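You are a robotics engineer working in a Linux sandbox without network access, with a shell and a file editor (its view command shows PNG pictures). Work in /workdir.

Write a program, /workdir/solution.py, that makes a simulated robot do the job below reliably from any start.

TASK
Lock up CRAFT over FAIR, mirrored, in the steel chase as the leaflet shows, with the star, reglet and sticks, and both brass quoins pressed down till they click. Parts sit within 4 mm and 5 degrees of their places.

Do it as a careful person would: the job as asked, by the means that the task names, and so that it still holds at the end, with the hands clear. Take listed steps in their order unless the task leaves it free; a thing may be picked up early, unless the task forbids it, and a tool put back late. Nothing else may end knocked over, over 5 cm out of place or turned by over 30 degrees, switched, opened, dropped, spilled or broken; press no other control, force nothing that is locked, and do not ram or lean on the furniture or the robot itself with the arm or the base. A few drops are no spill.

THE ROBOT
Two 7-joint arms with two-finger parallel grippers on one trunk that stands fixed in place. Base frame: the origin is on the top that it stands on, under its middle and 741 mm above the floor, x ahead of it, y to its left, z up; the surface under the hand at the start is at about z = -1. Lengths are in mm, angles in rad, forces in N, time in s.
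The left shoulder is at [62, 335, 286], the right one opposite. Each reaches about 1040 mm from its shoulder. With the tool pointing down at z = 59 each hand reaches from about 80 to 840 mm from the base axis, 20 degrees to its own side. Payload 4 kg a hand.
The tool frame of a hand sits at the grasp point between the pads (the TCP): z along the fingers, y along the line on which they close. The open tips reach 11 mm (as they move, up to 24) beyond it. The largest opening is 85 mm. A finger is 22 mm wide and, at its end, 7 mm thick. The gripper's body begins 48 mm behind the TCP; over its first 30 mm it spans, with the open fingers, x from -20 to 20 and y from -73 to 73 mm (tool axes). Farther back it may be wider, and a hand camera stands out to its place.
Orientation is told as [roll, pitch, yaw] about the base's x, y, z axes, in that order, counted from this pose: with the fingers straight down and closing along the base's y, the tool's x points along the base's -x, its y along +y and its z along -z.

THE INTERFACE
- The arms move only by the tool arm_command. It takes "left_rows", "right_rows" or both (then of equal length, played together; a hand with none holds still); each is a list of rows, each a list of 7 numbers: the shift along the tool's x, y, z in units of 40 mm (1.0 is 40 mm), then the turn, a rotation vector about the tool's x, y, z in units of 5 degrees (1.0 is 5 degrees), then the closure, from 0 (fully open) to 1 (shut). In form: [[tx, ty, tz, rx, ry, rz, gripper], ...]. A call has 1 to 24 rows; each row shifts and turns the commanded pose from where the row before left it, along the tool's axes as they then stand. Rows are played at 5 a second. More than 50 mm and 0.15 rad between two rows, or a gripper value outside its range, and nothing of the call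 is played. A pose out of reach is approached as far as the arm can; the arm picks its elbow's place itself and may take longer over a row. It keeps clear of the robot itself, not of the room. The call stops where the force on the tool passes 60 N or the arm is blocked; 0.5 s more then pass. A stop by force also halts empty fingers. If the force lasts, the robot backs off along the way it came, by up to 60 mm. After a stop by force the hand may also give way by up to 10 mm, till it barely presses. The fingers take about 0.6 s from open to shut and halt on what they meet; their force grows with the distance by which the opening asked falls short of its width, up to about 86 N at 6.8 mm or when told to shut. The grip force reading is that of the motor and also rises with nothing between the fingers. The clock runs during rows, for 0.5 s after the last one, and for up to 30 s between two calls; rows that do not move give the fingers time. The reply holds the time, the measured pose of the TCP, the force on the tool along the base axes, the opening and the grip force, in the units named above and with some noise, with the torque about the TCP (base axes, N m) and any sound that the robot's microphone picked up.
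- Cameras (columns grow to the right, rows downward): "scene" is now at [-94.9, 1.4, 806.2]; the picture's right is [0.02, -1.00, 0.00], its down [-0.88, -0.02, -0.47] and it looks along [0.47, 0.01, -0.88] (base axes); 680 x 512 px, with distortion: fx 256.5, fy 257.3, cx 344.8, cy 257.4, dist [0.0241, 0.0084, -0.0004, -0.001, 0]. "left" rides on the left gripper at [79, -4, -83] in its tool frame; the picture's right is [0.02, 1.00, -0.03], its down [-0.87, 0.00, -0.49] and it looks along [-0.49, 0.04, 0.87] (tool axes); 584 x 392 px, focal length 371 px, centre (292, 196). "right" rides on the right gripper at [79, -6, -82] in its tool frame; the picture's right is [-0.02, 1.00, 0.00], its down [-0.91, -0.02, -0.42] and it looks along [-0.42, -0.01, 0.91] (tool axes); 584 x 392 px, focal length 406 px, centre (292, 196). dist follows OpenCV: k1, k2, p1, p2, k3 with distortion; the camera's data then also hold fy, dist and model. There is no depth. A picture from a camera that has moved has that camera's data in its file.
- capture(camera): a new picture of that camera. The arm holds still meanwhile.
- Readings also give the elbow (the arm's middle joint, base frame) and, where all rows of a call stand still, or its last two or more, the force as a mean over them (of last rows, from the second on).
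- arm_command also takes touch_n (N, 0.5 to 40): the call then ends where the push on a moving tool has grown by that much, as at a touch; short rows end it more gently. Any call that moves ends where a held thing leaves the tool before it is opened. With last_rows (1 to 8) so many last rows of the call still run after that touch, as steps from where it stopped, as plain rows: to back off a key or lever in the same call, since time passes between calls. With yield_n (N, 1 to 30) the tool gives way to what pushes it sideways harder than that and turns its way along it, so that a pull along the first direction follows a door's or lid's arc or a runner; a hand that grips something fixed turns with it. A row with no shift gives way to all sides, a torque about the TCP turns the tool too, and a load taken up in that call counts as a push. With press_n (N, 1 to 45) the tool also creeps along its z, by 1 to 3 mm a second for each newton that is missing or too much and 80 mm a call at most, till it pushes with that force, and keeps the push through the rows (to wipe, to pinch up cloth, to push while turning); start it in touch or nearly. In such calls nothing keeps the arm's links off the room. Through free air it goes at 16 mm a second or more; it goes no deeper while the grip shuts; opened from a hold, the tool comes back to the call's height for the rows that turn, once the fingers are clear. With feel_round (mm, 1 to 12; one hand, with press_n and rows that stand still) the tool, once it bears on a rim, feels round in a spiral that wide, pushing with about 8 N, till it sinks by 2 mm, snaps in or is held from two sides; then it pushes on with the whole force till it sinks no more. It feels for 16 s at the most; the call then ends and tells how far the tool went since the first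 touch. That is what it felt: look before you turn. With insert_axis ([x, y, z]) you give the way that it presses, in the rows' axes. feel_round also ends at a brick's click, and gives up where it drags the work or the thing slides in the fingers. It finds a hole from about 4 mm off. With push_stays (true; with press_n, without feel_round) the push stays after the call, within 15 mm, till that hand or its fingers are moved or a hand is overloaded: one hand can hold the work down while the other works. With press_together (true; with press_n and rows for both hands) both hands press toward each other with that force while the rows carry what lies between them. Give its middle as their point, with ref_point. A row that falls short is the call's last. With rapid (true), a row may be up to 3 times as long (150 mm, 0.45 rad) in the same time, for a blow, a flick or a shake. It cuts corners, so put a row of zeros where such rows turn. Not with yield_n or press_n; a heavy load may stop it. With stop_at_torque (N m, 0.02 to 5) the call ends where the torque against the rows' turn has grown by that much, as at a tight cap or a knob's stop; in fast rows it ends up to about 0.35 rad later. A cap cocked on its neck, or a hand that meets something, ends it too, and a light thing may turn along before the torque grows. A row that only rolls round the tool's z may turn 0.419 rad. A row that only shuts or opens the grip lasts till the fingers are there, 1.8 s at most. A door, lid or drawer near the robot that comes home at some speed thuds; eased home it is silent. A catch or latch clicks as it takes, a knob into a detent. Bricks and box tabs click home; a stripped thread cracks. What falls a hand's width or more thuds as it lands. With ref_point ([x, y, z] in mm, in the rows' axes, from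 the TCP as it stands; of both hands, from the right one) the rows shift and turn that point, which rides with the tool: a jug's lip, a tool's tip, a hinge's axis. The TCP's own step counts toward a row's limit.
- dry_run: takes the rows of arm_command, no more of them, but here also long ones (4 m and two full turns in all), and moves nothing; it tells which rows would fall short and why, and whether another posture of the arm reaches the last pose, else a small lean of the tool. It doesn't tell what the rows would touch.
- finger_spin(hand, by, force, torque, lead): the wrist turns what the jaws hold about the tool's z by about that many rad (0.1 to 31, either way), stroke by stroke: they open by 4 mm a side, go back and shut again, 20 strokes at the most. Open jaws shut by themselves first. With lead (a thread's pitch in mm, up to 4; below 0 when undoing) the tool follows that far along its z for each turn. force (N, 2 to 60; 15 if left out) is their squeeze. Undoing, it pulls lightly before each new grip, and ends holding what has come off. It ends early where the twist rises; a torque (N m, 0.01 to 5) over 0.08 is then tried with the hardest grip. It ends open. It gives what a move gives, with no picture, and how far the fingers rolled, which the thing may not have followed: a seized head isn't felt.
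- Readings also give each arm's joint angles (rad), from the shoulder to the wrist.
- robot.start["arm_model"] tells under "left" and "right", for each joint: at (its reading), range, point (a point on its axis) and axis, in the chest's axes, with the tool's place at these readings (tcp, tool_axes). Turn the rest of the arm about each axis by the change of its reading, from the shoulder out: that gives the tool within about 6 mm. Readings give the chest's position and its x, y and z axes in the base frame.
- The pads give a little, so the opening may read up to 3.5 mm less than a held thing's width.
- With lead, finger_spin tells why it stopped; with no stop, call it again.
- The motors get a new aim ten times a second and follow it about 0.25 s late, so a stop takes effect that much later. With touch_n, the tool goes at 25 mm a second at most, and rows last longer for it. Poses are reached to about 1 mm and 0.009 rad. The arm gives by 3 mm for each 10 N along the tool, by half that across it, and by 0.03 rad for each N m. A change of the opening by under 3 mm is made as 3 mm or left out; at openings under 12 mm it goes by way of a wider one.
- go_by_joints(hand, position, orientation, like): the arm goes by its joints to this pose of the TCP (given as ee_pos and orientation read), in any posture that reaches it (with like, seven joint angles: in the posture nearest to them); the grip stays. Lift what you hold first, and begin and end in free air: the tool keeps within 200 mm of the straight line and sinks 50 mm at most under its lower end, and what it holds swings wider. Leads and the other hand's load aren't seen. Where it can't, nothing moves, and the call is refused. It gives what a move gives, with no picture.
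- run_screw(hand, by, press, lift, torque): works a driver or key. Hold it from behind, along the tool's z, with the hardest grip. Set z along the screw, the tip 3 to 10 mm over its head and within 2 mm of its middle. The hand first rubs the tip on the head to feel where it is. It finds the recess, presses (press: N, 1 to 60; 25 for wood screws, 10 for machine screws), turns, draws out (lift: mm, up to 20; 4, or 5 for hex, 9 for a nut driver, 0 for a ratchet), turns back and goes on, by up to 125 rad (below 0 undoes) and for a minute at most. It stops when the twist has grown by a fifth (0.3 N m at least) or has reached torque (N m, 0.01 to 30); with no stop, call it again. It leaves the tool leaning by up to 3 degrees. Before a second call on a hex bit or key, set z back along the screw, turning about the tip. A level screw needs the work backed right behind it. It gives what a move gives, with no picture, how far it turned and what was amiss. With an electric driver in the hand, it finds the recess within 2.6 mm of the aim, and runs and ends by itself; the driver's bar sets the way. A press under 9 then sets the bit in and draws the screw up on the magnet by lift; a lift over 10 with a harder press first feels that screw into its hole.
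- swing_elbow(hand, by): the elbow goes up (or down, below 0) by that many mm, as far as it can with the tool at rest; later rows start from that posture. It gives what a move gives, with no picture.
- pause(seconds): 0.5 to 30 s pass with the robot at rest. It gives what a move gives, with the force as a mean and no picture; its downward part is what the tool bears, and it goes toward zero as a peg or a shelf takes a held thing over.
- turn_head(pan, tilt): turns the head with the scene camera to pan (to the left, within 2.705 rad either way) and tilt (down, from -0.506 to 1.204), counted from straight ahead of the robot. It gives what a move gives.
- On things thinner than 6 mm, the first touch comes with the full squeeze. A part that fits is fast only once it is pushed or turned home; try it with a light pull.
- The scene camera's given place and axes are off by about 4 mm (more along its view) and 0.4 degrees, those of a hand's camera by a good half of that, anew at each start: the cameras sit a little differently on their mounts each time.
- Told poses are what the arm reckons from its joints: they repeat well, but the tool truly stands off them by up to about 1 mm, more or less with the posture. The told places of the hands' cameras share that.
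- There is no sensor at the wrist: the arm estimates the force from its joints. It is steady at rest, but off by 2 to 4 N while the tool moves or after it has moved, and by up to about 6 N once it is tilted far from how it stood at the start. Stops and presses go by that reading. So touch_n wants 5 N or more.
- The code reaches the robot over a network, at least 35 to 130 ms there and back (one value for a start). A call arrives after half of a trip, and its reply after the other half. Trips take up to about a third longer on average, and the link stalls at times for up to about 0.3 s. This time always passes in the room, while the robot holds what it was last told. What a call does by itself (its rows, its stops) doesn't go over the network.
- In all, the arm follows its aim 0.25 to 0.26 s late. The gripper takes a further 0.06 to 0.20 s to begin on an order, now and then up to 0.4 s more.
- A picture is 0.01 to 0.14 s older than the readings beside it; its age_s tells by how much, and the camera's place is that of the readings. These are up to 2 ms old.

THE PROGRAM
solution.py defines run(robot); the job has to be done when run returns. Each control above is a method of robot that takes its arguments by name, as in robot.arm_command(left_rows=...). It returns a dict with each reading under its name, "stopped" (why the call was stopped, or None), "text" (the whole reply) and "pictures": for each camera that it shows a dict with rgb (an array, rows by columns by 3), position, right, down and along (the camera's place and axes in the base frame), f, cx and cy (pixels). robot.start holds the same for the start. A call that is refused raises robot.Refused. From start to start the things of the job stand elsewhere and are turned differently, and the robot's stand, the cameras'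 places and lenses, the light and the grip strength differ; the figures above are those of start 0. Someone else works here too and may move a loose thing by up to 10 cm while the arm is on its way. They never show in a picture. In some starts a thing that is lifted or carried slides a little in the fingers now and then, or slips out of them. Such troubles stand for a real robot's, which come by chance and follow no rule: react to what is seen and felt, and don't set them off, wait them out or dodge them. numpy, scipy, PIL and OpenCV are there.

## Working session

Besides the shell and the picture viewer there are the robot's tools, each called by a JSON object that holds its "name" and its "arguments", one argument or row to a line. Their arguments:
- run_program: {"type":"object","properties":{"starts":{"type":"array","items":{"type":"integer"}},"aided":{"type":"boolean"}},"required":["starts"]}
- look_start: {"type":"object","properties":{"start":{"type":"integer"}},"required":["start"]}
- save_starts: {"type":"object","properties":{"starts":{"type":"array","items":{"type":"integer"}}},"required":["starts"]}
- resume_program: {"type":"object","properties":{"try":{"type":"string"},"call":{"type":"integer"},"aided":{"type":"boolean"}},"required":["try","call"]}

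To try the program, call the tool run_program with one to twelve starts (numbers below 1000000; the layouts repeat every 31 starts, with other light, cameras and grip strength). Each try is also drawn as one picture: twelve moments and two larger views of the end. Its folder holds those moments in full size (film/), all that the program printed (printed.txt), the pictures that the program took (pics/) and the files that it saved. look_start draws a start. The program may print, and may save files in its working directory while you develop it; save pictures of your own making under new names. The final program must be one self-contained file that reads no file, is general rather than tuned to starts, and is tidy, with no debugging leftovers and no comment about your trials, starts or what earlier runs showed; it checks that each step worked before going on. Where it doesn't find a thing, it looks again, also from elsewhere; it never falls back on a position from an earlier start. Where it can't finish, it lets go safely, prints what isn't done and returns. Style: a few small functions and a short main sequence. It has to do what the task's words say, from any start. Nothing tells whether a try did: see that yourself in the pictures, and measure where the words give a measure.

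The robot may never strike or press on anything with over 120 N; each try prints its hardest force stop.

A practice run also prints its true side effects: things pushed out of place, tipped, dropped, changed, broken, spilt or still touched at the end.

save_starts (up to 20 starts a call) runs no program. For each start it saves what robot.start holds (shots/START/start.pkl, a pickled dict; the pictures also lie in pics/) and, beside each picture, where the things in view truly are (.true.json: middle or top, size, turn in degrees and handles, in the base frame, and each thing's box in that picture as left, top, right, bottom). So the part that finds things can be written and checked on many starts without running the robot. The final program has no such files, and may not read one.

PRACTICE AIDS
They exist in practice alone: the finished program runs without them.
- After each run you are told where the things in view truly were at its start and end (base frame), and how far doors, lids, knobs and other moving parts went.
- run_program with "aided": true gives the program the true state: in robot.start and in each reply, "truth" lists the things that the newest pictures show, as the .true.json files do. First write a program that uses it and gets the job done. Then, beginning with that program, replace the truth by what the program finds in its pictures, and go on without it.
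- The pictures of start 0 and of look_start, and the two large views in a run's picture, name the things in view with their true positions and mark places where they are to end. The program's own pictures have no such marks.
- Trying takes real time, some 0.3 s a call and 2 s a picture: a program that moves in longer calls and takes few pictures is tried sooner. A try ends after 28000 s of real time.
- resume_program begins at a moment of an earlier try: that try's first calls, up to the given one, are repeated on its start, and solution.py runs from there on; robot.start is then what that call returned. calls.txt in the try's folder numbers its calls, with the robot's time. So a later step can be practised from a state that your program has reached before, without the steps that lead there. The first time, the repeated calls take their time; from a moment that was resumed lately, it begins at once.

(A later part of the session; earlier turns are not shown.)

View /workdir/runs/050_start447/film.png

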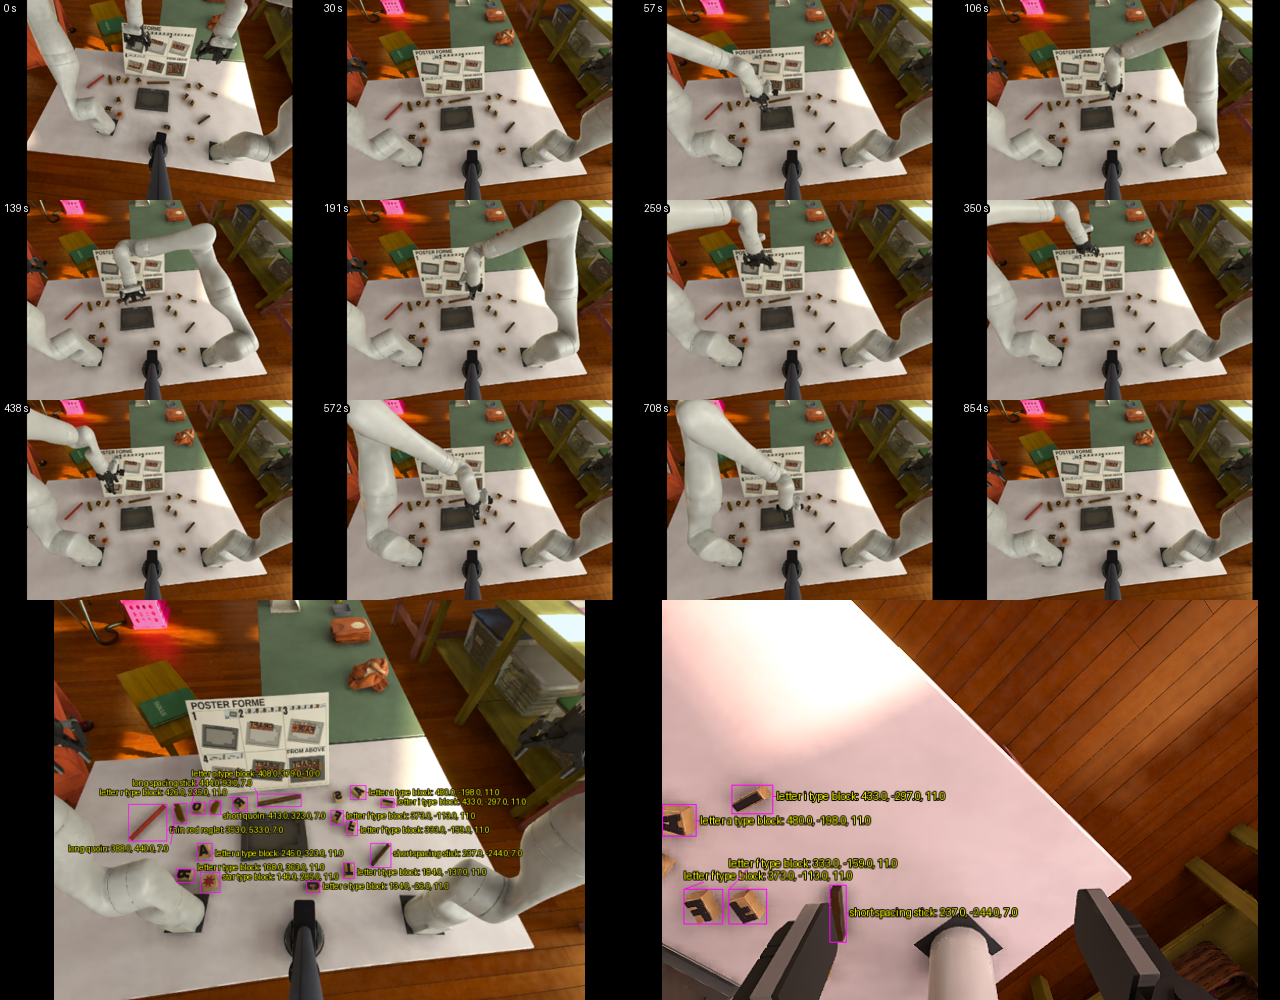

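```bash
cd /workdir && sed -n 1,420p solution.py
```

```text
"""Locks up CRAFT over FAIR, mirrored, in the steel chase.

Lengths are in mm and angles in degrees. A pose is [x, y, z, yaw, roll, pitch], a frame is its
4 x 4 matrix. The forme's frame lies on the table under the inner corner at the head and left
of the chase, with x along the lines of type and y toward the head. Sizes of the chase and the
parts are nominal and go with one scale, which is measured.
"""
import itertools
import re
from contextlib import suppress
from dataclasses import dataclass, replace
from functools import lru_cache

import cv2
import numpy as np
from scipy.ndimage import map_coordinates
from scipy.optimize import least_squares
from scipy.spatial.transform import Rotation
from scipy.special import softmax

FLOOR, WALL = 4, 19
WELL = [(0, 0), (159.6, 0), (159.6, -20.8), (172.8, -20.8), (172.8, -68.8), (159.6, -68.8),
        (159.6, -104), (110.8, -104), (110.8, -117.2), (34.4, -117.2), (34.4, -104), (0, -104)]
RIM = [(-15, 15), (184, 15), (184, -128.4), (-15, -128.4)]
FLANGE = [(-22.7, 22.7), (191.7, 22.7), (191.7, -136.1), (-22.7, -136.1)]
MIDDLE = np.array([84.5, -56.7, 0])
TABLE_TOP = np.array([1350, 800])

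# The leaflet's sheet, and its drawings, titles and border as (x, y, width, height, darkness).
SHEET, SHEET_SLOPE = (447, 320), 60
PRINT = [(-145, 200, 112, 72, .55), (-2, 200, 112, 72, .3), (141, 200, 112, 72, .35),
         (-145, 59, 112, 72, .35), (-2, 73, 112, 72, .7), (141, 66, 130, 96, .7),
         (-98, 301, 228, 20, .45), (140, 136, 134, 14, .45),
         (0, 160, *SHEET, -.3), (0, 335, 500, 30, .5)]

SHOULDER = {"left": np.array([60., 330, 286]), "right": np.array([60., -330, 286])}
UPPER_ARM, FOREARM, WRIST = 421, 314, 310
# How far the fingers reach down a part, open beyond its width and shut below it.
BITE, GAPE, SQUEEZE = 7.5, 12, 9
# How high a part is held over its place, and how wide a berth things are given on the way.
HOVER, BERTH = 56, 14
DOWN = np.diag([-1., 1, -1, 1])


class Trouble(Exception):
    """A step did not work; it may work after a fresh look."""


# ---------------------------------------------------------------- geometry

def frame(pose):
    """The frames of one or more poses; missing angles are zero."""
    pose = np.asarray(pose, float)
    pose = np.concatenate([pose, np.zeros(pose.shape[:-1] + (6 - pose.shape[-1],))], -1)
    out = np.tile(np.eye(4), pose.shape[:-1] + (1, 1))
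    out[..., :3, :3] = Rotation.from_euler("ZXY", pose[..., 3:], degrees=True).as_matrix()
    out[..., :3, 3] = pose[..., :3]
    return out


def pose_of(at):
    angles = Rotation.from_matrix(at[..., :3, :3]).as_euler("ZXY", degrees=True)
    return np.concatenate([at[..., :3, 3], angles], -1)


def carry(at, points):
    """Points given in one or more frames, told in the outer frame."""
    points = np.asarray(points, float)
    origin = at[..., None, :3, 3] if points.ndim > 1 else at[..., :3, 3]
    return points @ np.swapaxes(at[..., :3, :3], -1, -2) + origin


def raised(pose, by):
    return pose + np.array([0, 0, by, 0, 0, 0])


def length(vectors):
    return np.linalg.norm(vectors, axis=-1)


def heading(vectors):
    return np.degrees(np.arctan2(vectors[..., 1], vectors[..., 0]))


def wrap(angle, period=360):
    return (angle + period / 2) % period - period / 2


def grid(*axes):
    return np.stack(np.meshgrid(*axes, indexing="ij"), -1).reshape(-1, len(axes)).astype(float)


def fittest(fits):
    """The fit with the highest score, which is its second item."""
    return max(fits, key=lambda fit: fit[1])


def climb(score, best, steps, halvings=4):
    """Pattern search from a guess; score rates many rows at once."""
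    moves = grid(*[(0, -step, step) if step else (0,) for step in steps])
    for _ in range(60):
        values = score(best + moves)
        best = best + moves[values.argmax()]
        if values.argmax() == 0:
            if not halvings:
                break
            moves, halvings = moves / 2, halvings - 1
    return best, values.max()


# ---------------------------------------------------------------- pictures

class Picture:
    """An undistorted picture with its camera's frame; hidden marks what the fingers cover."""

    def __init__(self, data):
        self.lens = np.array([[data["f"], 0, data["cx"]],
                              [0, data.get("fy", data["f"]), data["cy"]], [0, 0, 1]], float)
        self.rgb = np.asarray(data["rgb"], np.float32)
        if "dist" in data:
            self.rgb = cv2.undistort(self.rgb, self.lens, np.array(data["dist"], float))
        self.camera = np.eye(4)
        self.camera[:3] = np.transpose([data[k] for k in ("right", "down", "along", "position")])
        self.grey = np.log(self.rgb.mean(2) + 20)
        self.hidden = np.zeros(self.grey.shape, np.uint8)

    def project(self, points, camera=None):
        camera = self.camera if camera is None else camera
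        local = (points - camera[:3, 3]) @ camera[:3, :3] @ self.lens.T
        return local[..., :2] / np.maximum(local[..., 2:], 1)

    def ground(self, pixels, z):
        """Where the rays through the pixels meet the height z."""
        rays = np.insert(pixels, 2, 1, -1) @ np.linalg.inv(self.lens).T @ self.camera[:3, :3].T
        return self.camera[:3, 3] + rays * (z - self.camera[2, 3]) / np.minimum(rays[..., 2:], -.01)

    def per_mm(self):
        return self.lens[0, 0] / self.camera[2, 3]

    def shows(self, points):
        return sample(1 - self.hidden, self.project(points), 0) > 0

    def paint(self, image, points, value=1, border=1):
        """Fills the outline of the points in an image of this picture's size."""
        depth = (points - self.camera[:3, 3]) @ self.camera[:3, 2:3] - 30
        ahead = depth[:, 0] > 0
        share = depth[ahead] / (depth[ahead] - depth[~ahead, None])
        crossings = points[ahead] + share * (points[~ahead, None] - points[ahead])
        points = np.vstack([points[ahead], *crossings])
        if len(points):
            hull = cv2.convexHull(np.int32(self.project(points).round()))
            cv2.fillConvexPoly(image, hull, value)
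            cv2.polylines(image, [hull], True, value, border)


def sample(image, pixels, order=1):
    return map_coordinates(image, [pixels[..., 1], pixels[..., 0]], order=order)


def blurred(image, sigma):
    return cv2.GaussianBlur(image, (0, 0), sigma)


def filtered(image, operation, span):
    return cv2.morphologyEx(image, operation, np.ones((int(span) | 1,) * 2))


def ramp(values, low, high):
    return np.clip((values - low) / (high - low), 0, 1)


# ---------------------------------------------------------------- seeing the chase and the leaflet

def greys(picture, grey, points, rows):
    """The greys at the points of a pattern, for each of its places as [x, y, z, yaw, scale]."""
    pixels = picture.project(carry(frame(rows[:, :4]), points * rows[:, 4, None, None]))
    return sample(grey, np.clip(pixels, 0, np.array(grey.shape[::-1]) - 1))


def best_place(score, guesses):
    """The best [x, y, z, yaw, scale] of about the guesses' scale, and its score."""
    def rating(rows):
        return score(rows) - ramp(np.abs(rows[:, 4] - guesses[:, 4].mean()), .1, .5)

    return fittest(climb(rating, guess, (8, 8, 0, 4, .03))
                   for guess in guesses[np.argsort(-score(guesses))[:8]])


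def match_pattern(picture, grey, points, darkness, guesses):
    """The place at which a pattern of light and dark fits best, and how well."""
    def score(rows):
        seen = greys(picture, smooth, points, rows)
        return (seen * pattern).mean(1) / (seen.std(1) + .05)

    smooth, pattern = blurred(grey, 1.2), (darkness.mean() - darkness) / darkness.std()
    return best_place(score, guesses)


def spot_chase(picture, guesses):
    """The middle of the chase: roughly as a dark oblong on the light table, then by its
    outline, which stands out in patchy light too."""
    def contrast(rows):
        inner, outer = (greys(picture, grey, ring.reshape(-1, 3), rows) for ring in rings)
        return np.tanh(np.abs((outer - inner).reshape(len(rows), -1, 3).sum(2))).mean(1)

    grey = blurred(np.where(picture.hidden, np.median(picture.grey), picture.grey), .7)
    points = grid(range(-126, 127, 14), range(-98, 99, 14), [FLOOR])
    dark = (np.abs(points[:, :2]) < (109, 81)).all(1).astype(float)
    rough = np.r_[match_pattern(picture, grey, points, dark, guesses)[0][:2], guesses.mean(0)[2:]]
    corners, steps = np.insert(FLANGE, 2, FLOOR, 1) - MIDDLE, range(-48, 49, 8)
    rings = [np.linspace(ring, np.roll(ring, 1, 0), 14, axis=1)[:, 1:-1]
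             for ring in (corners + np.sign(corners) * (by, by, 0) for by in (-3, 5))]
    return best_place(contrast, rough + grid(steps, steps, [0], range(-90, 90, 6), (-.04, .04)))


def spot_table(picture, chase):
    """The table as a pale oblong round the chase."""
    points = grid(range(-800, 801, 10), range(-500, 501, 10), [0])
    beyond = (np.abs(points[:, :2]) - TABLE_TOP / 2).max(1)
    near, blue = np.abs(beyond) < 25, np.log(picture.rgb[..., 2] + 20)
    guesses = np.r_[chase[:4], 1] + grid((-20, 0, 20), (-20, 0, 20), [0], (-4, 0, 4), [0])
    return match_pattern(picture, blue - blurred(blue, 8), points[near], np.sign(beyond[near]),
                         guesses)


def spot_leaflet(picture, chase):
    """The middle of the leaflet's lower edge; it faces one of the long sides of the chase."""
    flat = grid(np.arange(-246, 247, 12), np.arange(4, 341, 12), [0])
    dark = sum(shade * ramp(np.array([w, h]) / 2 - np.abs(flat[:, :2] - (x, y)), -6, 6).prod(1)
               for x, y, w, h, shade in PRINT)
    guesses = [[*carry(frame([*chase[:3], yaw]), [x, y, 0]), yaw + turn, .93]
               for yaw in (chase[3], chase[3] + 180)
               for x, y, turn in grid(range(-140, 141, 20), range(110, 291, 20), range(-24, 25, 8))]
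    detail = picture.grey - blurred(picture.grey, 8)
    evened = .3 * detail / (np.sqrt(blurred(detail ** 2, 8)) + .05)
    return match_pattern(picture, evened, carry(frame([0, 0, 0, 0, SHEET_SLOPE]), flat), dark,
                         np.array(guesses))


def find_edges(picture, camera, edges, reach):
    """For short edges in space: which are seen, a pixel on each as seen, and their normals."""
    along = np.linspace(.15, .85, 9)[:, None]
    pixels = picture.project(edges[:, :1] + along * (edges[:, 1:] - edges[:, :1]), camera)
    normals = (pixels[:, -1] - pixels[:, 0])[:, ::-1] * (-1, 1)
    normals /= length(normals)[:, None] + 1e-9
    offsets = np.arange(-reach - 1, reach + 1.01, .125)
    across = pixels[:, :, None] + offsets[:, None] * normals[:, None, None]
    profile = sample(blurred(picture.rgb.mean(2), .7), across).mean(1)
    contrast = np.abs(profile[:, 16:] - profile[:, :-16]) / (profile.mean(1, keepdims=True) + 20)
    seen = (contrast.max(1) > .06) & sample(1 - picture.hidden, across, 0).all((1, 2))
    found = pixels[:, 4] + offsets[contrast.argmax(1) + 8, None] * normals
    return seen, found[seen], normals[seen]


def chase_edges(eye):
    """Pieces of those edges of the chase that stand out alone as seen from the eye."""
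    edges = []
    for outline, z, usable in ((WELL, WALL, lambda slant: not 0 < slant < .25),
                               (WELL, FLOOR, lambda slant: slant > .45),
                               (RIM, WALL, lambda slant: slant > .55 or slant < -.25),
                               (FLANGE, FLOOR, lambda slant: 0 < slant < .4)):
        corners = np.c_[outline, np.full(len(outline), z)]
        for a, b in zip(corners, np.roll(corners, -1, 0)):
            inward = np.cross(b - a, [0, 0, 1]) / length(b - a)
            if usable((eye - a) @ inward / (eye[2] - z)):
                points = np.linspace(a, b, int(length(b - a) / 13) + 1)
                edges += zip(points[:-1], points[1:])
    return np.array(edges)


def fit_chase(pictures, guess, spread, reaches):
    """Fits the forme's [x, y, yaw, scale] and the six errors of the camera's mount to the edges
    in the pictures. Gives these, and the number and the share of the seen edges that agree."""
    def in_view(values, picture, edges):
        at = frame([values[0], values[1], 0, values[2]])
        return picture.camera @ frame(values[4:]), carry(at, edges * values[3])

    def errors(change):
        misses = []
        for picture, model, (seen, pixels, normals) in zip(pictures, models, found):
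            camera, middles = in_view(guess + change * spread, picture, model[seen].mean(1))
            misses.append(((picture.project(middles, camera) - pixels) * normals).sum(1))
        return np.concatenate(misses)

    to_forme = np.linalg.inv(frame([guess[0], guess[1], 0, guess[2]]))
    models = [chase_edges(carry(to_forme, p.camera[:3, 3]) / guess[3]) for p in pictures]
    change = np.zeros(len(guess))
    for reach in reaches:
        found = [find_edges(p, *in_view(guess + change * spread, p, model), reach)
                 for p, model in zip(pictures, models)]
        change = least_squares(lambda c: np.r_[errors(c), np.tile(c / 10, 50)], change,
                               loss="cauchy", f_scale=reach / 5).x
    agree = np.abs(errors(change)) < 1
    return guess + change * spread, agree.sum(), agree.sum() / (len(agree) + 5)


def measure_chase(pictures, rough, spread):
    """The best fit from guesses around a rough [x, y, z, yaw, scale] of the chase's middle."""
    corner, steps = carry(frame(rough[:4]), -MIDDLE * rough[4])[:2], range(-10, 11, 5)
    guesses = [np.r_[corner + offset, rough[3:], np.zeros(6)] for offset in grid(steps, steps)]
    return fittest(fit_chase(pictures, guess, spread, (10, 7, 4, 3, 2, 2)) for guess in guesses)


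# ---------------------------------------------------------------- parts

WIDTHS = {"C": 27.9, "R": 30.8, "A": 32.6, "F": 25.1, "T": 26.5, "I": 14.3, "star": 40,
          "O": 34, "S": 29.3}
# The bodies, whose middles are the parts' origins; faces and ribs stand on top of them.
SIZES = {**{kind: (width, 40, 18) for kind, width in WIDTHS.items()},
         "reglet": (144.4, 8, 15), "short stick": (88.8, 12, 15), "long stick": (156.8, 12, 15),
         "short quoin": (47.3, 15, 15), "long quoin": (75.7, 15, 15)}
STICKS, QUOINS = ("short stick", "long stick"), ("short quoin", "long quoin")
SPARE, SPACERS = ("O", "S"), ("reglet", *STICKS)
# The outlines of the raised, mirrored faces, as x, y, x, y and so on in half millimetres.
FACES = {
    "A": [(-9, 35, -27, -35, -12, -35, -9, -26, 9, -26, 12, -35, 27, -35, 9, 35)],
    "C": [(0, 35, -12, 32, -19, 23, -22, 6, -9, 6, -7, 15, 0, 19, 6, 14, 8, 0, 6, -14, 0, -19,
           -7, -15, -9, -7, -22, -7, -19, -23, -12, -32, 0, -35, 11, -32, 19, -22, 23, -7, 23, 7,
           19, 22, 11, 32)],
    "F": [(-20, 35, -20, 19, 4, 19, 4, 6, -16, 6, -16, -9, 4, -9, 4, -35, 20, -35, 20, 35)],
    "I": [(-10, 35, -10, -35, 10, -35, 10, 35)],
    "O": [(0, 35, -13, 32, -22, 25, -28, 9, -28, -9, -22, -25, -13, -32, 0, -35, 13, -32, 22, -25,
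           28, -9, 28, 9, 22, 25, 13, 32),
          (0, 19, 9, 14, 12, 0, 9, -14, 0, -19, -9, -14, -12, 0, -9, 14)],
    "R": [(-6, 35, -15, 32, -21, 26, -24, 14, -22, 2, -14, -7, -25, -35, -8, -35, 3, -12, 9, -12,
           9, -35, 25, -35, 25, 35), (-4, 18, 9, 18, 9, 6, -4, 6, -7, 12)],
    "S": [(0, 35, -13, 31, -20, 22, -22, 13, -9, 13, -3, 19, 4, 17, 3, 11, -13, 6, -21, -1,
           -24, -14, -17, -29, 0, -35, 17, -29, 24, -11, 10, -11, 5, -19, -6, -18, -5, -11, 10, -6,
           19, 0, 23, 16, 15, 30)],
    "T": [(-21, 35, -21, 18, -7, 18, -7, -35, 7, -35, 7, 18, 21, 18, 21, 35)],
    "star": [(np.exp(1j * np.pi * np.arange(16) / 8) * np.tile([36, 19], 8)).view(float)]}
UPRIGHT, ON_SIDE, ON_END, FACE_DOWN = (0, 0), (89.9, 0), (0, 90), (180, 0)
CUBE = grid(*[(-.5, .5)] * 3)


@lru_cache(None)
def shape(kind):
    """A part's materials, the corners of its convex pieces, and its face's outlines in layers."""
    size = SIZES[kind]
    if kind in WIDTHS:
        layers = [[np.insert(np.reshape(line, (-1, 2)) / 2, 2, z, 1) for line in FACES[kind]]
                  for z in (9.5, 13)]
        return ("wood", "star" if kind == "star" else "ink"), [CUBE * size], layers
    if kind in QUOINS:
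        wedge = np.r_[CUBE * (size[0], 15, 6) + (0, 0, 4.5), CUBE * (size[0] - 3, 9.5, 15)]
        return ("brass",), [wedge, CUBE * (.6 * size[0], 6.5, 6) + (0, 0, 10.5)], []
    return ("red" if kind == "reglet" else "brown",), [CUBE * size], []


def bounds(kind):
    """The corners of the box round a part, from the lowest to the highest."""
    crest = 4 if kind in WIDTHS else 6 if kind in QUOINS else 0
    return CUBE * SIZES[kind] + (CUBE + .5) * (0, 0, crest)


def resting_height(kind, rest):
    return -carry(frame([0, 0, 0, 0, *rest]), bounds(kind))[:, 2].min()


def turns(kind):
    """The turns about its upright axis that leave a part looking the same."""
    return (0, 90, 180, 270) if kind == "star" else (0,) if kind in "CRAFT" else (0, 180)


@dataclass(eq=False)
class Part:
    """A thing as it was seen; sure tells that it was wholly in view and left no doubt."""
    kind: str
    pose: np.ndarray
    scale: float
    score: float = 0
    sure: bool = False

    def corners(self, margin=0):
        return carry(frame(self.pose), bounds(self.kind) * self.scale + 2 * margin * CUBE)

    def is_upright(self):
        return frame(self.pose)[2, 2] > .97

    def overlaps(self, other):
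        hulls = [cv2.convexHull(np.float32(part.corners(-1)[:, :2])) for part in (self, other)]
        return cv2.intersectConvexConvex(*hulls)[0] > 20

    def is_like(self, other):
        """Whether two readings of one thing come to the same for the job."""
        x, _, z, _ = np.diag(frame(self.pose).T @ frame(other.pose))
        if self.kind in SPARE or self.kind != other.kind:
            return self.kind in SPARE and other.kind in SPARE
        if self.kind in "CRAFT" and self.is_upright():
            return x > 0 and z > .9
        return z > .9 or z < -.9 and self.kind in SPACERS


def spares(parts):
    return [part for part in parts if part.kind in SPARE]


def guises(tumbled):
    """The kinds and rests to look for; the tumbled kinds may lie on any face."""
    return [(kind, rest) for kind in SIZES for rest in (UPRIGHT, ON_SIDE, ON_END, FACE_DOWN)
            if rest == UPRIGHT or rest == ON_SIDE and kind in QUOINS + tumbled
            or kind in tumbled and kind in WIDTHS]


# The weights of a small net that tells from a pixel's features whether it shows ground, wood,
# ink, red, brown or brass; each unit's row begins with its bias.
FIRST_LAYER = np.float32("""
    -42 0 38 58 2 -113 40 -2 5 -32 -33 -12 -33 -18 1 9 -1 20 20 -34 27 -15 45 76 -57 -56 -16 35 -10
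    -12 37 17 50 83 -55 11 -57 25 14 -16 -62 -19 -15 24 -4 8 -94 -39 70 -17 -18 -145 175 -37 -49 -45
    20 8 -7 32 -16 56 -62 7 -69 20 4 -4 4 13 -39 7 1 19 -12 17 -252 96 -16 42 31 -15 -75 -30 -9 -9
    -2 4 7 99 52 -16 1 -5 -6 -27 -1 -8 -1 -38 9 -71 -32 -5 -36 -59 19 -125 -16 -29 20 28 -12 -5 9 -4
    -43 -89 -63 7 83 5 1 68 -7 92 -9 -49 5 13 -40 46 117 43 15 -70 100 -5 -8 -2 -6 1 -18 -18 -13 197
    92 3 -14 8 3 -15 -25 -10 3 21 -1 -42 -23 12 -67 -75 -4 -45 -82 -24 72 -77 14 -3 0 42 1 9 -6 10 4
    -55 -10 46 9 1 -14 5 13 -17 16 16 -60 32 -6 69 -56 -76 140 -70 -32 -22 56 88 -18 53 -21 8 -19 -8
    -11 34 25 1 -13 -11 12 -35 -15 13 -26 5 40 -130 -53 2 -10 -11 0 7 26 32 -3 -26 -13 -1 15 -63 1 3
    5 -10 30 154 0 41 31 7 11 19 20 -106 -75 -3 -34 -11 2 6 25 -2 -29 -38 -112 30 -16 4 -12 24 -6 14
    25 -13 -23 45 17 12 19 55 -10 47 19 -8 -31 8 -16 -13 -11 -34 76 -45 28 -2 -12 2 8 -11 0 2 -48 22
    -10 29 -16 -25 50 1 -4 -1 21 23 -4 -8 19 -1 -27 -2 -4 -22 30 17 -12 29 -3 1 5 -18 57 -120 6 -3
    -14 11 -46 -6 -9 -22 79 -62 60 -64 27 30 55 35 -42 -83 -61 10 -13 22 -7 79 -12 3 -19 11 3 8 -15
    19 -10 2 7 -52 21 -7 29 -43 -3 -9 -24 1 -39 -66 35 -25 -29 12 7 -18 3 6 76 -38 47 73 26 1 14 -23
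```

```bash
cd /workdir && cat src/g_bench.py; cat src/z_log.py; cat off.py | head -60
```

```text
# ---------------------------------------------------------------- the bench

class Bench:
    """The hands, and what is known of the things on the table."""

    def __init__(self, robot):
        self.robot, self.hands = robot, [Hand(robot, name) for name in SHOULDER]
        self.fixed, self.loose, self.done = list(ROBOT), [], []
        self.sought, self.last_seen, self.released = (), None, False
        self.forme, self.scale, self.top = frame([0, 0, -100]), 1, None
        self.dice, self.whim = np.random.default_rng(0), 0

    def in_forme(self, x, y, z, *angles):
        return self.forme @ frame([x * self.scale, y * self.scale, z * self.scale, *angles])

    def middle(self):
        return self.in_forme(*MIDDLE)[:3, 3]

    def seat(self, place):
        """The part as it should sit in its place."""
        due = self.in_forme(place.x, place.y, FLOOR + SIZES[place.kind][2] / 2, place.yaw)
        return Part(place.kind, pose_of(due), self.scale, sure=True)

    def seated(self):
        return [self.seat(place) for place in self.done]

    def nearest_hand(self):
        return min(self.hands, key=lambda hand: length(hand.aim[:3] - self.middle()))

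    def lose_track(self, hand):
        """Notes that what a hand has held may now lie anyhow below it."""
        self.last_seen, self.released = hand.aim[:3] * (1, 1, 0), True

    def tick_off(self, place):
        self.done, self.released = [*self.done, place], False
        for hand in self.hands:
            hand.clicked = False

    def guesses(self, reach):
        """Rows of [x, y, z, yaw, scale] for the chase's middle, if it has moved that far."""
        steps = np.arange(-reach, reach + 1, 20)
        return (np.r_[self.middle(), pose_of(self.forme)[3], self.scale]
                + grid(steps, steps, [0], steps / 3, [0]))

    def from_edge(self, points):
        """How far the points lie inside the table's edge."""
        return -distance(points, [self.top])

    def chase(self):
        """The floor and the four walls of the chase as obstacles."""
        (left, foot), (right, head), (width, depth) = RIM[3], RIM[1], WELL[6]
        boxes = [((*FLANGE[3], 0), (*FLANGE[1], FLOOR)),
                 ((left, 0, 0), (right, head, WALL)), ((left, foot, 0), (right, depth, WALL)),
                 ((left, foot, 0), (0, head, WALL)), ((width, foot, 0), (right, head, WALL))]
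        return [solid(self.forme, *box * self.scale, 0) for box in np.array(boxes)]

    def solids(self, hand, but=None):
        """What a hand has to keep clear of."""
        parts = [solid(frame(part.pose), *bounds(part.kind)[[0, -1]] * part.scale,
                       0 if part.sure else 3)
                 for part in self.loose + self.seated() if part is not but]
        busy = [solid(frame(other.aim), (-60, -30, 100), (0, 30, 400), 50)
                for other in self.hands if other is not hand and other.grip]
        return [TABLE, *self.fixed, *self.chase(), *parts, *busy]

    def ranked(self, options):
        """The options by their first item, a cost; after failures chance has a say."""
        return sorted(options, key=lambda option: option[0] + self.whim * self.dice.random())

    def can_follow(self, hand, path, alone=True):
        for other in self.hands:
            if alone and other is not hand and not other.grip:
                self.park(other)
        return hand.can_follow(path)

    def reach(self, hand, pose, patience=1):
        """Brings a hand to the pose, with the other one out of the way, if that can be done."""
        path = route(hand, hand.aim, pose, hand.balls(), self.solids(hand), patience)
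        if path is None or not self.can_follow(hand, coarse(path), pose is not hand.home):
            print('   no way', hand.name, path is None, hand.aim.round(), pose.round()) #DEV
            return False
        hand.follow(path)
        return True

    def go(self, hand, pose):
        if not self.reach(hand, pose, patience=8):
            raise Trouble(f"the {hand.name} hand finds no way")

    def park(self, hand):
        if length(hand.aim - hand.home) > 10:
            self.go(hand, hand.home)
            if hand.contorted(.5):
                print('   STRAIGHTEN', hand.name, hand.reading("joint angles")) #DEV
                hand.straighten()

    def viewpoints(self, hand, point, away, yaw):
        """Costs and poses with a free sight of a point; those right above it are the cheapest."""
        yaws = np.arange(0, 360, 20) + (yaw or 0)
        poses = grid([0], [0], [0], yaws, [0], (-20, 0, 12, 24, 45, 60))
        poses[:, :3] = point - carry(frame(poses), carry(hand.mount, [0, -.08 * away, away]))
        poses = hand.unwound(poses)
        sights = carry(frame(poses), hand.mount[:3, 3]) - point
        lines = point + sights[:, None] * np.linspace(.15, .9, 12)[:, None]
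        free = distance(lines, self.fixed).min(1)
        good = (room(hand, poses, hand_balls(85), self.solids(hand)) > 12) & (free > 5)
        turned = 0 if yaw is None else np.abs(wrap(poses[:, 3] - yaw))
        costs = (effort(hand, poses) + np.degrees(np.arccos(sights[:, 2] / length(sights))) / 15
                 + ramp(free, 50, 0) * 4 + turned / 20)
        return zip(costs[good], poses[good])

    def look(self, point, away, by=None, yaw=None, insist=True):
        """A picture of a point from that far away; a hand and its yaw may be wished for."""
        options = [(cost + 2.5 * (hand is not by), hand, pose)
                   for hand in ([by] if by and insist else self.hands)
                   for cost, pose in self.viewpoints(hand, point, away, yaw)]
        for _, hand, pose in self.ranked(options)[:12]:
            hand.opening = hand.opening if hand.grip else 85
            if self.reach(hand, pose):
                return hand.capture()
        raise Trouble("a place cannot be looked at")

    def survey(self, hand):
        """Pictures of the chase from six sides."""
        middle, pictures = self.middle(), []
        for away, aside, turn in ((360, -130, -130), (360, 130, -130), (240, 0, -40),
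                                  (340, -120, 50), (340, 120, 50), (240, 0, 135)):
            yaw = heading(middle - hand.shoulder) + 180 + turn
            pictures.append(self.look(carry(frame([*middle, yaw]), [0, aside, 0]), away, hand, yaw))
        return pictures

    def follow_chase(self, pictures, spread):
        """Corrects the place of the chase, which slides easily; tells whether it was seen."""
        x, y, _, yaw = pose_of(self.forme)[:4]
        fit, _, share = fit_chase(pictures, np.r_[x, y, yaw, self.scale, np.zeros(6)],
                                  np.r_[spread, spread, spread / 2, np.zeros(7)], (8, 5, 3, 2))
        print('   chase', (fit[:3] - (x, y, yaw)).round(2), round(share, 2)) #DEV
        if share > .45:
            self.forme = frame([*fit[:2], 0, fit[2]])
        return share > .3

    def view_chase(self, hand):
        """A picture of the whole chase, which is sought farther off if it has been moved."""
        for away in (280, 480, 280, 480, 280):
            picture = self.look(self.middle(), away, hand)
            if self.follow_chase([picture], 3) and away < 400:
                return picture
            rough, fit = spot_chase(picture, self.guesses(120))
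            if fit > .75:
                fit = measure_chase([picture], np.r_[rough[:4], self.scale],
                                    np.r_[10, 10, 5, np.zeros(7)])[0]
                self.forme = frame([*fit[:2], 0, fit[2]])
        raise Trouble("the chase is not seen")

    def hide_fixtures(self, picture):
        for fixture in self.fixed:
            picture.paint(picture.hidden, hull(fixture))
        for shoulder in SHOULDER.values():
            picture.paint(picture.hidden, shoulder * (1, 1, 0) + CUBE * (108, 108, 16))
        outline = np.vstack([np.insert(line, 2, z, 1)
                             for line, z in ((FLANGE, 0), (FLANGE, FLOOR), (RIM, WALL))])
        picture.paint(picture.hidden, carry(self.forme, outline * self.scale), border=3)

    def take_stock(self, picture):
        """Brings the list of loose parts up to date with a picture; gives the new ones."""
        self.hide_fixtures(picture)
        kept = []
        for part in self.loose:
            if not in_clear_view(picture, part):
                kept.append(part)
            elif part.sure:
                again = refine(Patch(picture, part.pose[:3], .6), part, self.scale)
                if again.score > .7 * part.score and length(again.pose - part.pose) < 5:
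                    kept.append(part)
        known = [part for part in kept if part.sure]
        tumbled = self.sought + SPARE * (len(spares(known)) < len(SPARE))
        new = find_parts(picture, known, guises(tumbled), self.scale)
        new = [part for part in new if self.from_edge(part.pose[:3]) > 30]
        print('   saw', [(p.kind, p.pose[[0,1,3,4,5]].round().astype(int).tolist(), round(p.score), bool(p.sure), p.second) for p in new]) #DEV
        self.loose = [part for part in kept if not any(map(part.overlaps, new))] + new
        return new

    def search(self, kinds):
        """Looks over the table, outward from where a part was last seen, till these are known."""
        unseen = self.middle() + grid(range(-800, 801, 30), range(-800, 801, 30), [0])
        unseen = unseen[(self.from_edge(unseen) > 30) & (unseen[:, 0] > -120)
                        & (distance(unseen, self.fixed + self.chase()) > 15)]
        for _ in range(22):
            known = [part.kind for part in self.loose if part.sure]
            known += ["spare"] * len(spares(self.loose))
            if all(known.count(kind) >= kinds.count(kind) for kind in kinds) or not len(unseen):
                return
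            hints = [length(unseen - part.pose[:3]) < 30 for part in self.loose if not part.sure]
            weights = np.exp(-length(unseen - self.last_seen) / 180) * (1 + 10 * np.any(hints, 0))
            close = length(unseen - unseen[:, None]) < 150
            best = (close @ weights).argmax()
            point = np.average(unseen[close[best]], 0, weights[close[best]])
            point = unseen[length(unseen - point).argmin()]
            seen = length(unseen - point) < 50
            print('  search', point.round()) #DEV
            with suppress(Trouble):
                picture = self.look(point, 400)
                framed = picture.shows(unseen[:, None] + CUBE * (60, 60, 0)).all(1)
                self.take_stock(picture)
                seen |= framed & picture.shows(unseen)
            unseen = unseen[~seen]


def find_fixtures(bench):
    """Finds the chase, the leaflet and the table roughly, with the head's camera; after a
    failure also with a hand's camera, from high above."""
    views = [Picture(bench.robot.capture(camera="scene")["pictures"]["scene"])]
    if bench.whim:
        views.append(bench.look(bench.dice.uniform((300, -200, 300), (520, 150, 300)), 400))
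    guesses = grid(range(150, 701, 25), range(-400, 401, 25), [-4], range(0, 180, 15), [1.06])
    chase, chase_fit = fittest(spot_chase(view, guesses) for view in views)
    (x, y, _, yaw, size), leaflet_fit = fittest(spot_leaflet(view, chase) for view in views)
    table, table_fit = spot_table(views[0], chase)
    print('fixtures', chase, chase_fit, x, y, yaw, size, leaflet_fit, table, table_fit) #DEV
    if chase_fit < .65 or leaflet_fit < .3 or table_fit < .15:
        raise Trouble("the chase, the leaflet and the table are not all seen")
    leaflet = solid(frame([x, y, 0, yaw, SHEET_SLOPE]), (-SHEET[0] / 2 * size, 0, -190),
                    (SHEET[0] / 2 * size, SHEET[1] * size, 0), 10)
    corner = np.r_[TABLE_TOP / 2 * table[4], 1000]
    bench.fixed, bench.top = [*ROBOT, leaflet], solid(frame(table[:4]), -corner, corner, 0)
    # The head of the chase is the long side that faces the leaflet.
    centred = frame([*chase[:2], 0, yaw + wrap(chase[3] - yaw, 180)])
    bench.forme, bench.scale = centred @ frame(-MIDDLE * chase[4]), chase[4]
    bench.last_seen = bench.middle()


def calibrate(bench, hand):
    """Feels the height of the chase's floor, and measures chase and camera from several sides."""
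    if bench.whim:
        find_fixtures(bench)
    middle, yaw = bench.middle(), pose_of(bench.forme)[3]
    ahead = heading(middle - hand.shoulder) + 180
    above = hand.unwound([*middle[:2], 70, ahead + wrap(yaw - ahead, 90), 0, 0])
    hand.opening = 14
    bench.go(hand, above)
    hand.follow([raised(above, -25)])
    if not hand.feel(raised(above, -62), 1.5, 5):
        raise Trouble("the floor of the chase is not felt")
    error = FLOOR * bench.scale + tip(14) - hand.measured()[2]
    hand.shift[2] += error
    hand.aim = raised(hand.aim, error)
    hand.follow([raised(above, 30)])
    pictures = bench.survey(hand)
    rough = np.median([spot_chase(picture, bench.guesses(0))[0] for picture in pictures], 0)
    fit, count, share = measure_chase(pictures, (rough + bench.guesses(0)[0]) / 2,
                                      np.array([10, 10, 5, .1, 3, 3, 8, .5, .5, .5]))
    print('calibrated', hand.name, hand.shift, rough, fit, fit[3].round(3), count, share) #DEV
    if count < 200 or share < .66 or length(rough[:2] - middle[:2]) > 35:
        raise Trouble("the chase is not seen clearly")
    bench.forme, bench.scale = frame([*fit[:2], 0, fit[2]]), fit[3]
    hand.mount_error = hand.mount_error @ frame(fit[4:])


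import builtins as _b, pickle as _p, time as _t, traceback as _tb
np.set_printoptions(suppress=True, precision=2, linewidth=200)
_S = dict(calls=0, pics=0, meta=[], bench=None, t0=_t.time())
def print(*a):
    with open('log.txt','a') as f: _b.print(f"{_S['calls']}/{_S['pics']}", *a, file=f)
_KNOWN = ('clock','ee_pos','orientation','wrist_force','mean force','torque','finger_gap','grip_force','joint angles','elbow','joints allow','chest ','head pan')
class _Spy:
    def __init__(s, robot): s._r = robot; s.start = robot.start; s.Refused = robot.Refused
    def __getattr__(s, name):
        def call(**k):
            r = getattr(s._r, name)(**k); _S['calls'] += 1; _S['truth'] = r.get('truth')
            odd = [l[:150] for l in r['text'].split('\n') if not any(w in l.split(':')[0] for w in _KNOWN) and 'as much as was asked' not in l]
            if odd and name not in ('dry_run', 'capture'): print('   !', odd)
            for h in ('left','right'):
                q = r.get(h+'_joint angles')
                if q is not None and (abs(q[2]) > 1) != _S.get(h, False): _S[h] = abs(q[2]) > 1; print('   posture', h, q, r[h+'_ee_pos'])
            return r
        return call
_cap, _init, _run = Hand.capture, Bench.__init__, run
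def _capture(self):
    p = _cap(self); b = _S['bench']; _S['pics'] += 1
    _S['meta'].append(dict(name=self.name, truth=_S.get('truth'), camera=p.camera, hand=p.hand, gap=float(self.reading('finger_gap')), call=_S['calls'], forme=b.forme, scale=b.scale, fixed=b.fixed,
        seated=[(q.kind, q.pose, q.scale) for q in b.seated()], loose=[(q.kind, q.pose, q.scale, q.score, q.sure) for q in b.loose], grip=self.grip and (self.grip.part.kind, self.grip.hold), cal=[(h.shift, h.mount_error) for h in b.hands]))
    _p.dump(_S['meta'], open('meta.pkl', 'wb'))
    return p
def _binit(self, robot): _S['bench'] = self; _init(self, robot)
Hand.capture, Bench.__init__ = _capture, _binit
def run(robot):
    try: _run(_Spy(robot))
    except Exception: print('CRASH', _tb.format_exc())
    print('END', round(_t.time() - _S['t0']), round(_t.process_time()))
"""offline planner test over the layouts"""
import os; os.environ['OPENBLAS_NUM_THREADS']='1'
import rl
from mkset import *
class FH(Hand):
    def move(s,*poses,step=40,**k): s.aim=np.array(poses[-1],float); return True
    def trust_reading(s,x): pass
    def can_follow(s,p): return True
    def contorted(s,l=0): return False
    def capture(s): return s
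    def holds(s): return s.grip is not None
    def reading(s,w): return s.opening+SQUEEZE if w=='finger_gap' else Hand.reading(s,w)
def mk(s):
    L=LAY[s]; r=type('R',(),dict(start=dev.start(s),Refused=KeyError))(); b=Bench(r); b.hands=[FH(r,n) for n in SHOULDER]
    for h in b.hands: h.aim=h.home.copy()
    b.forme,b.scale,b.fixed=L['forme'],L['k'],L['fixed']; b.top=solid(b.in_forme(*MIDDLE),(-675,-400,-999),(675,400,999),0)
    for t in L['parts']:
        rest=ON_SIDE if t['tilt'] else UPRIGHT; yaw=t['yaw']
        for e in SET:
            if e['start']%31==s and e['truth']:
                for q in e['parts']:
                    if q['kind']==t['kind'] and length(q['pose'][:2]-t['xy'])<12: yaw,rest=q['pose'][3],tuple(q['pose'][4:])
        b.loose.append(Part(t['kind'],np.array([*t['xy'],resting_height(t['kind'],rest)*L['k'],yaw+SPIN*b.dice.random(),*rest]),L['k'],100,True))
    return b
SET=pickle.load(open('tmp/set.pkl','rb')); SPIN=float(os.environ.get('SPIN',0))
rl.print=lambda *a:None
def sim(s):
    b=mk(s); out=[]; t0=time.time()
    for pl in PLACES:
        o=''
        try:
            for _ in range(4):
                ps=[p for p in b.loose if p.kind==pl.kind]
                if not ps: o='?'; break
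                part=min(ps,key=lambda p:length(p.pose[:3]-b.middle())); plan=plan_for(b,part,pl)
                if not plan: raise Trouble(f'unreach {part.pose.round()}')
                h=b.look(part.pose[:3],190+.7*SIZES[part.kind][0],plan[0][0].hand,plan[0][0].pose[3],False)
                v=carry(frame(h.aim),h.mount[:3,3])-part.pose[:3]; a=np.degrees(np.arccos(v[2]/length(v))); o+=('x' if h is not plan[0][0].hand else '')+(f'({a:.0f})' if a>22 else '')
                plan=plan_for(b,part,pl)
                if not plan: raise Trouble(f'unreach2 {part.pose.round()}')
                g,t=plan[0]; o+=f'[skew{(g.gape-12)/1.3:.0f} {g.pose.round().astype(int).tolist()}]' if g.gape>12 else ''; g.width=max(g.width,9); take(b,g,3)
                for g2,t2 in plan[1:]: carry_to(b,g,t); take(b,g2,3); let_go(g.hand,10); b.park(g.hand); g,t=g2,t2; o+='H'
                if t[2,3]>HOVER-1: carry_to(b,g,t); let_go(g.hand,3); b.look(b.middle(),280,g.hand); break
                lay_down(b,g,t); o+='r'
        except Trouble as e:
            o+=' FAIL '+str(e)
            for h in b.hands: h.aim=h.home.copy(); h.grip=None
            b.loose=[p for p in b.loose if p is not part]
        if o: out.append(f'{pl.kind}:{o}')
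    return f"{s} {time.time()-t0:.0f}s "+', '.join(out)
if __name__=='__main__':
    with Pool(2) as pool:
        for x in pool.imap(sim,[int(a) for a in sys.argv[1:]] or range(31)): print(x,flush=True)
```

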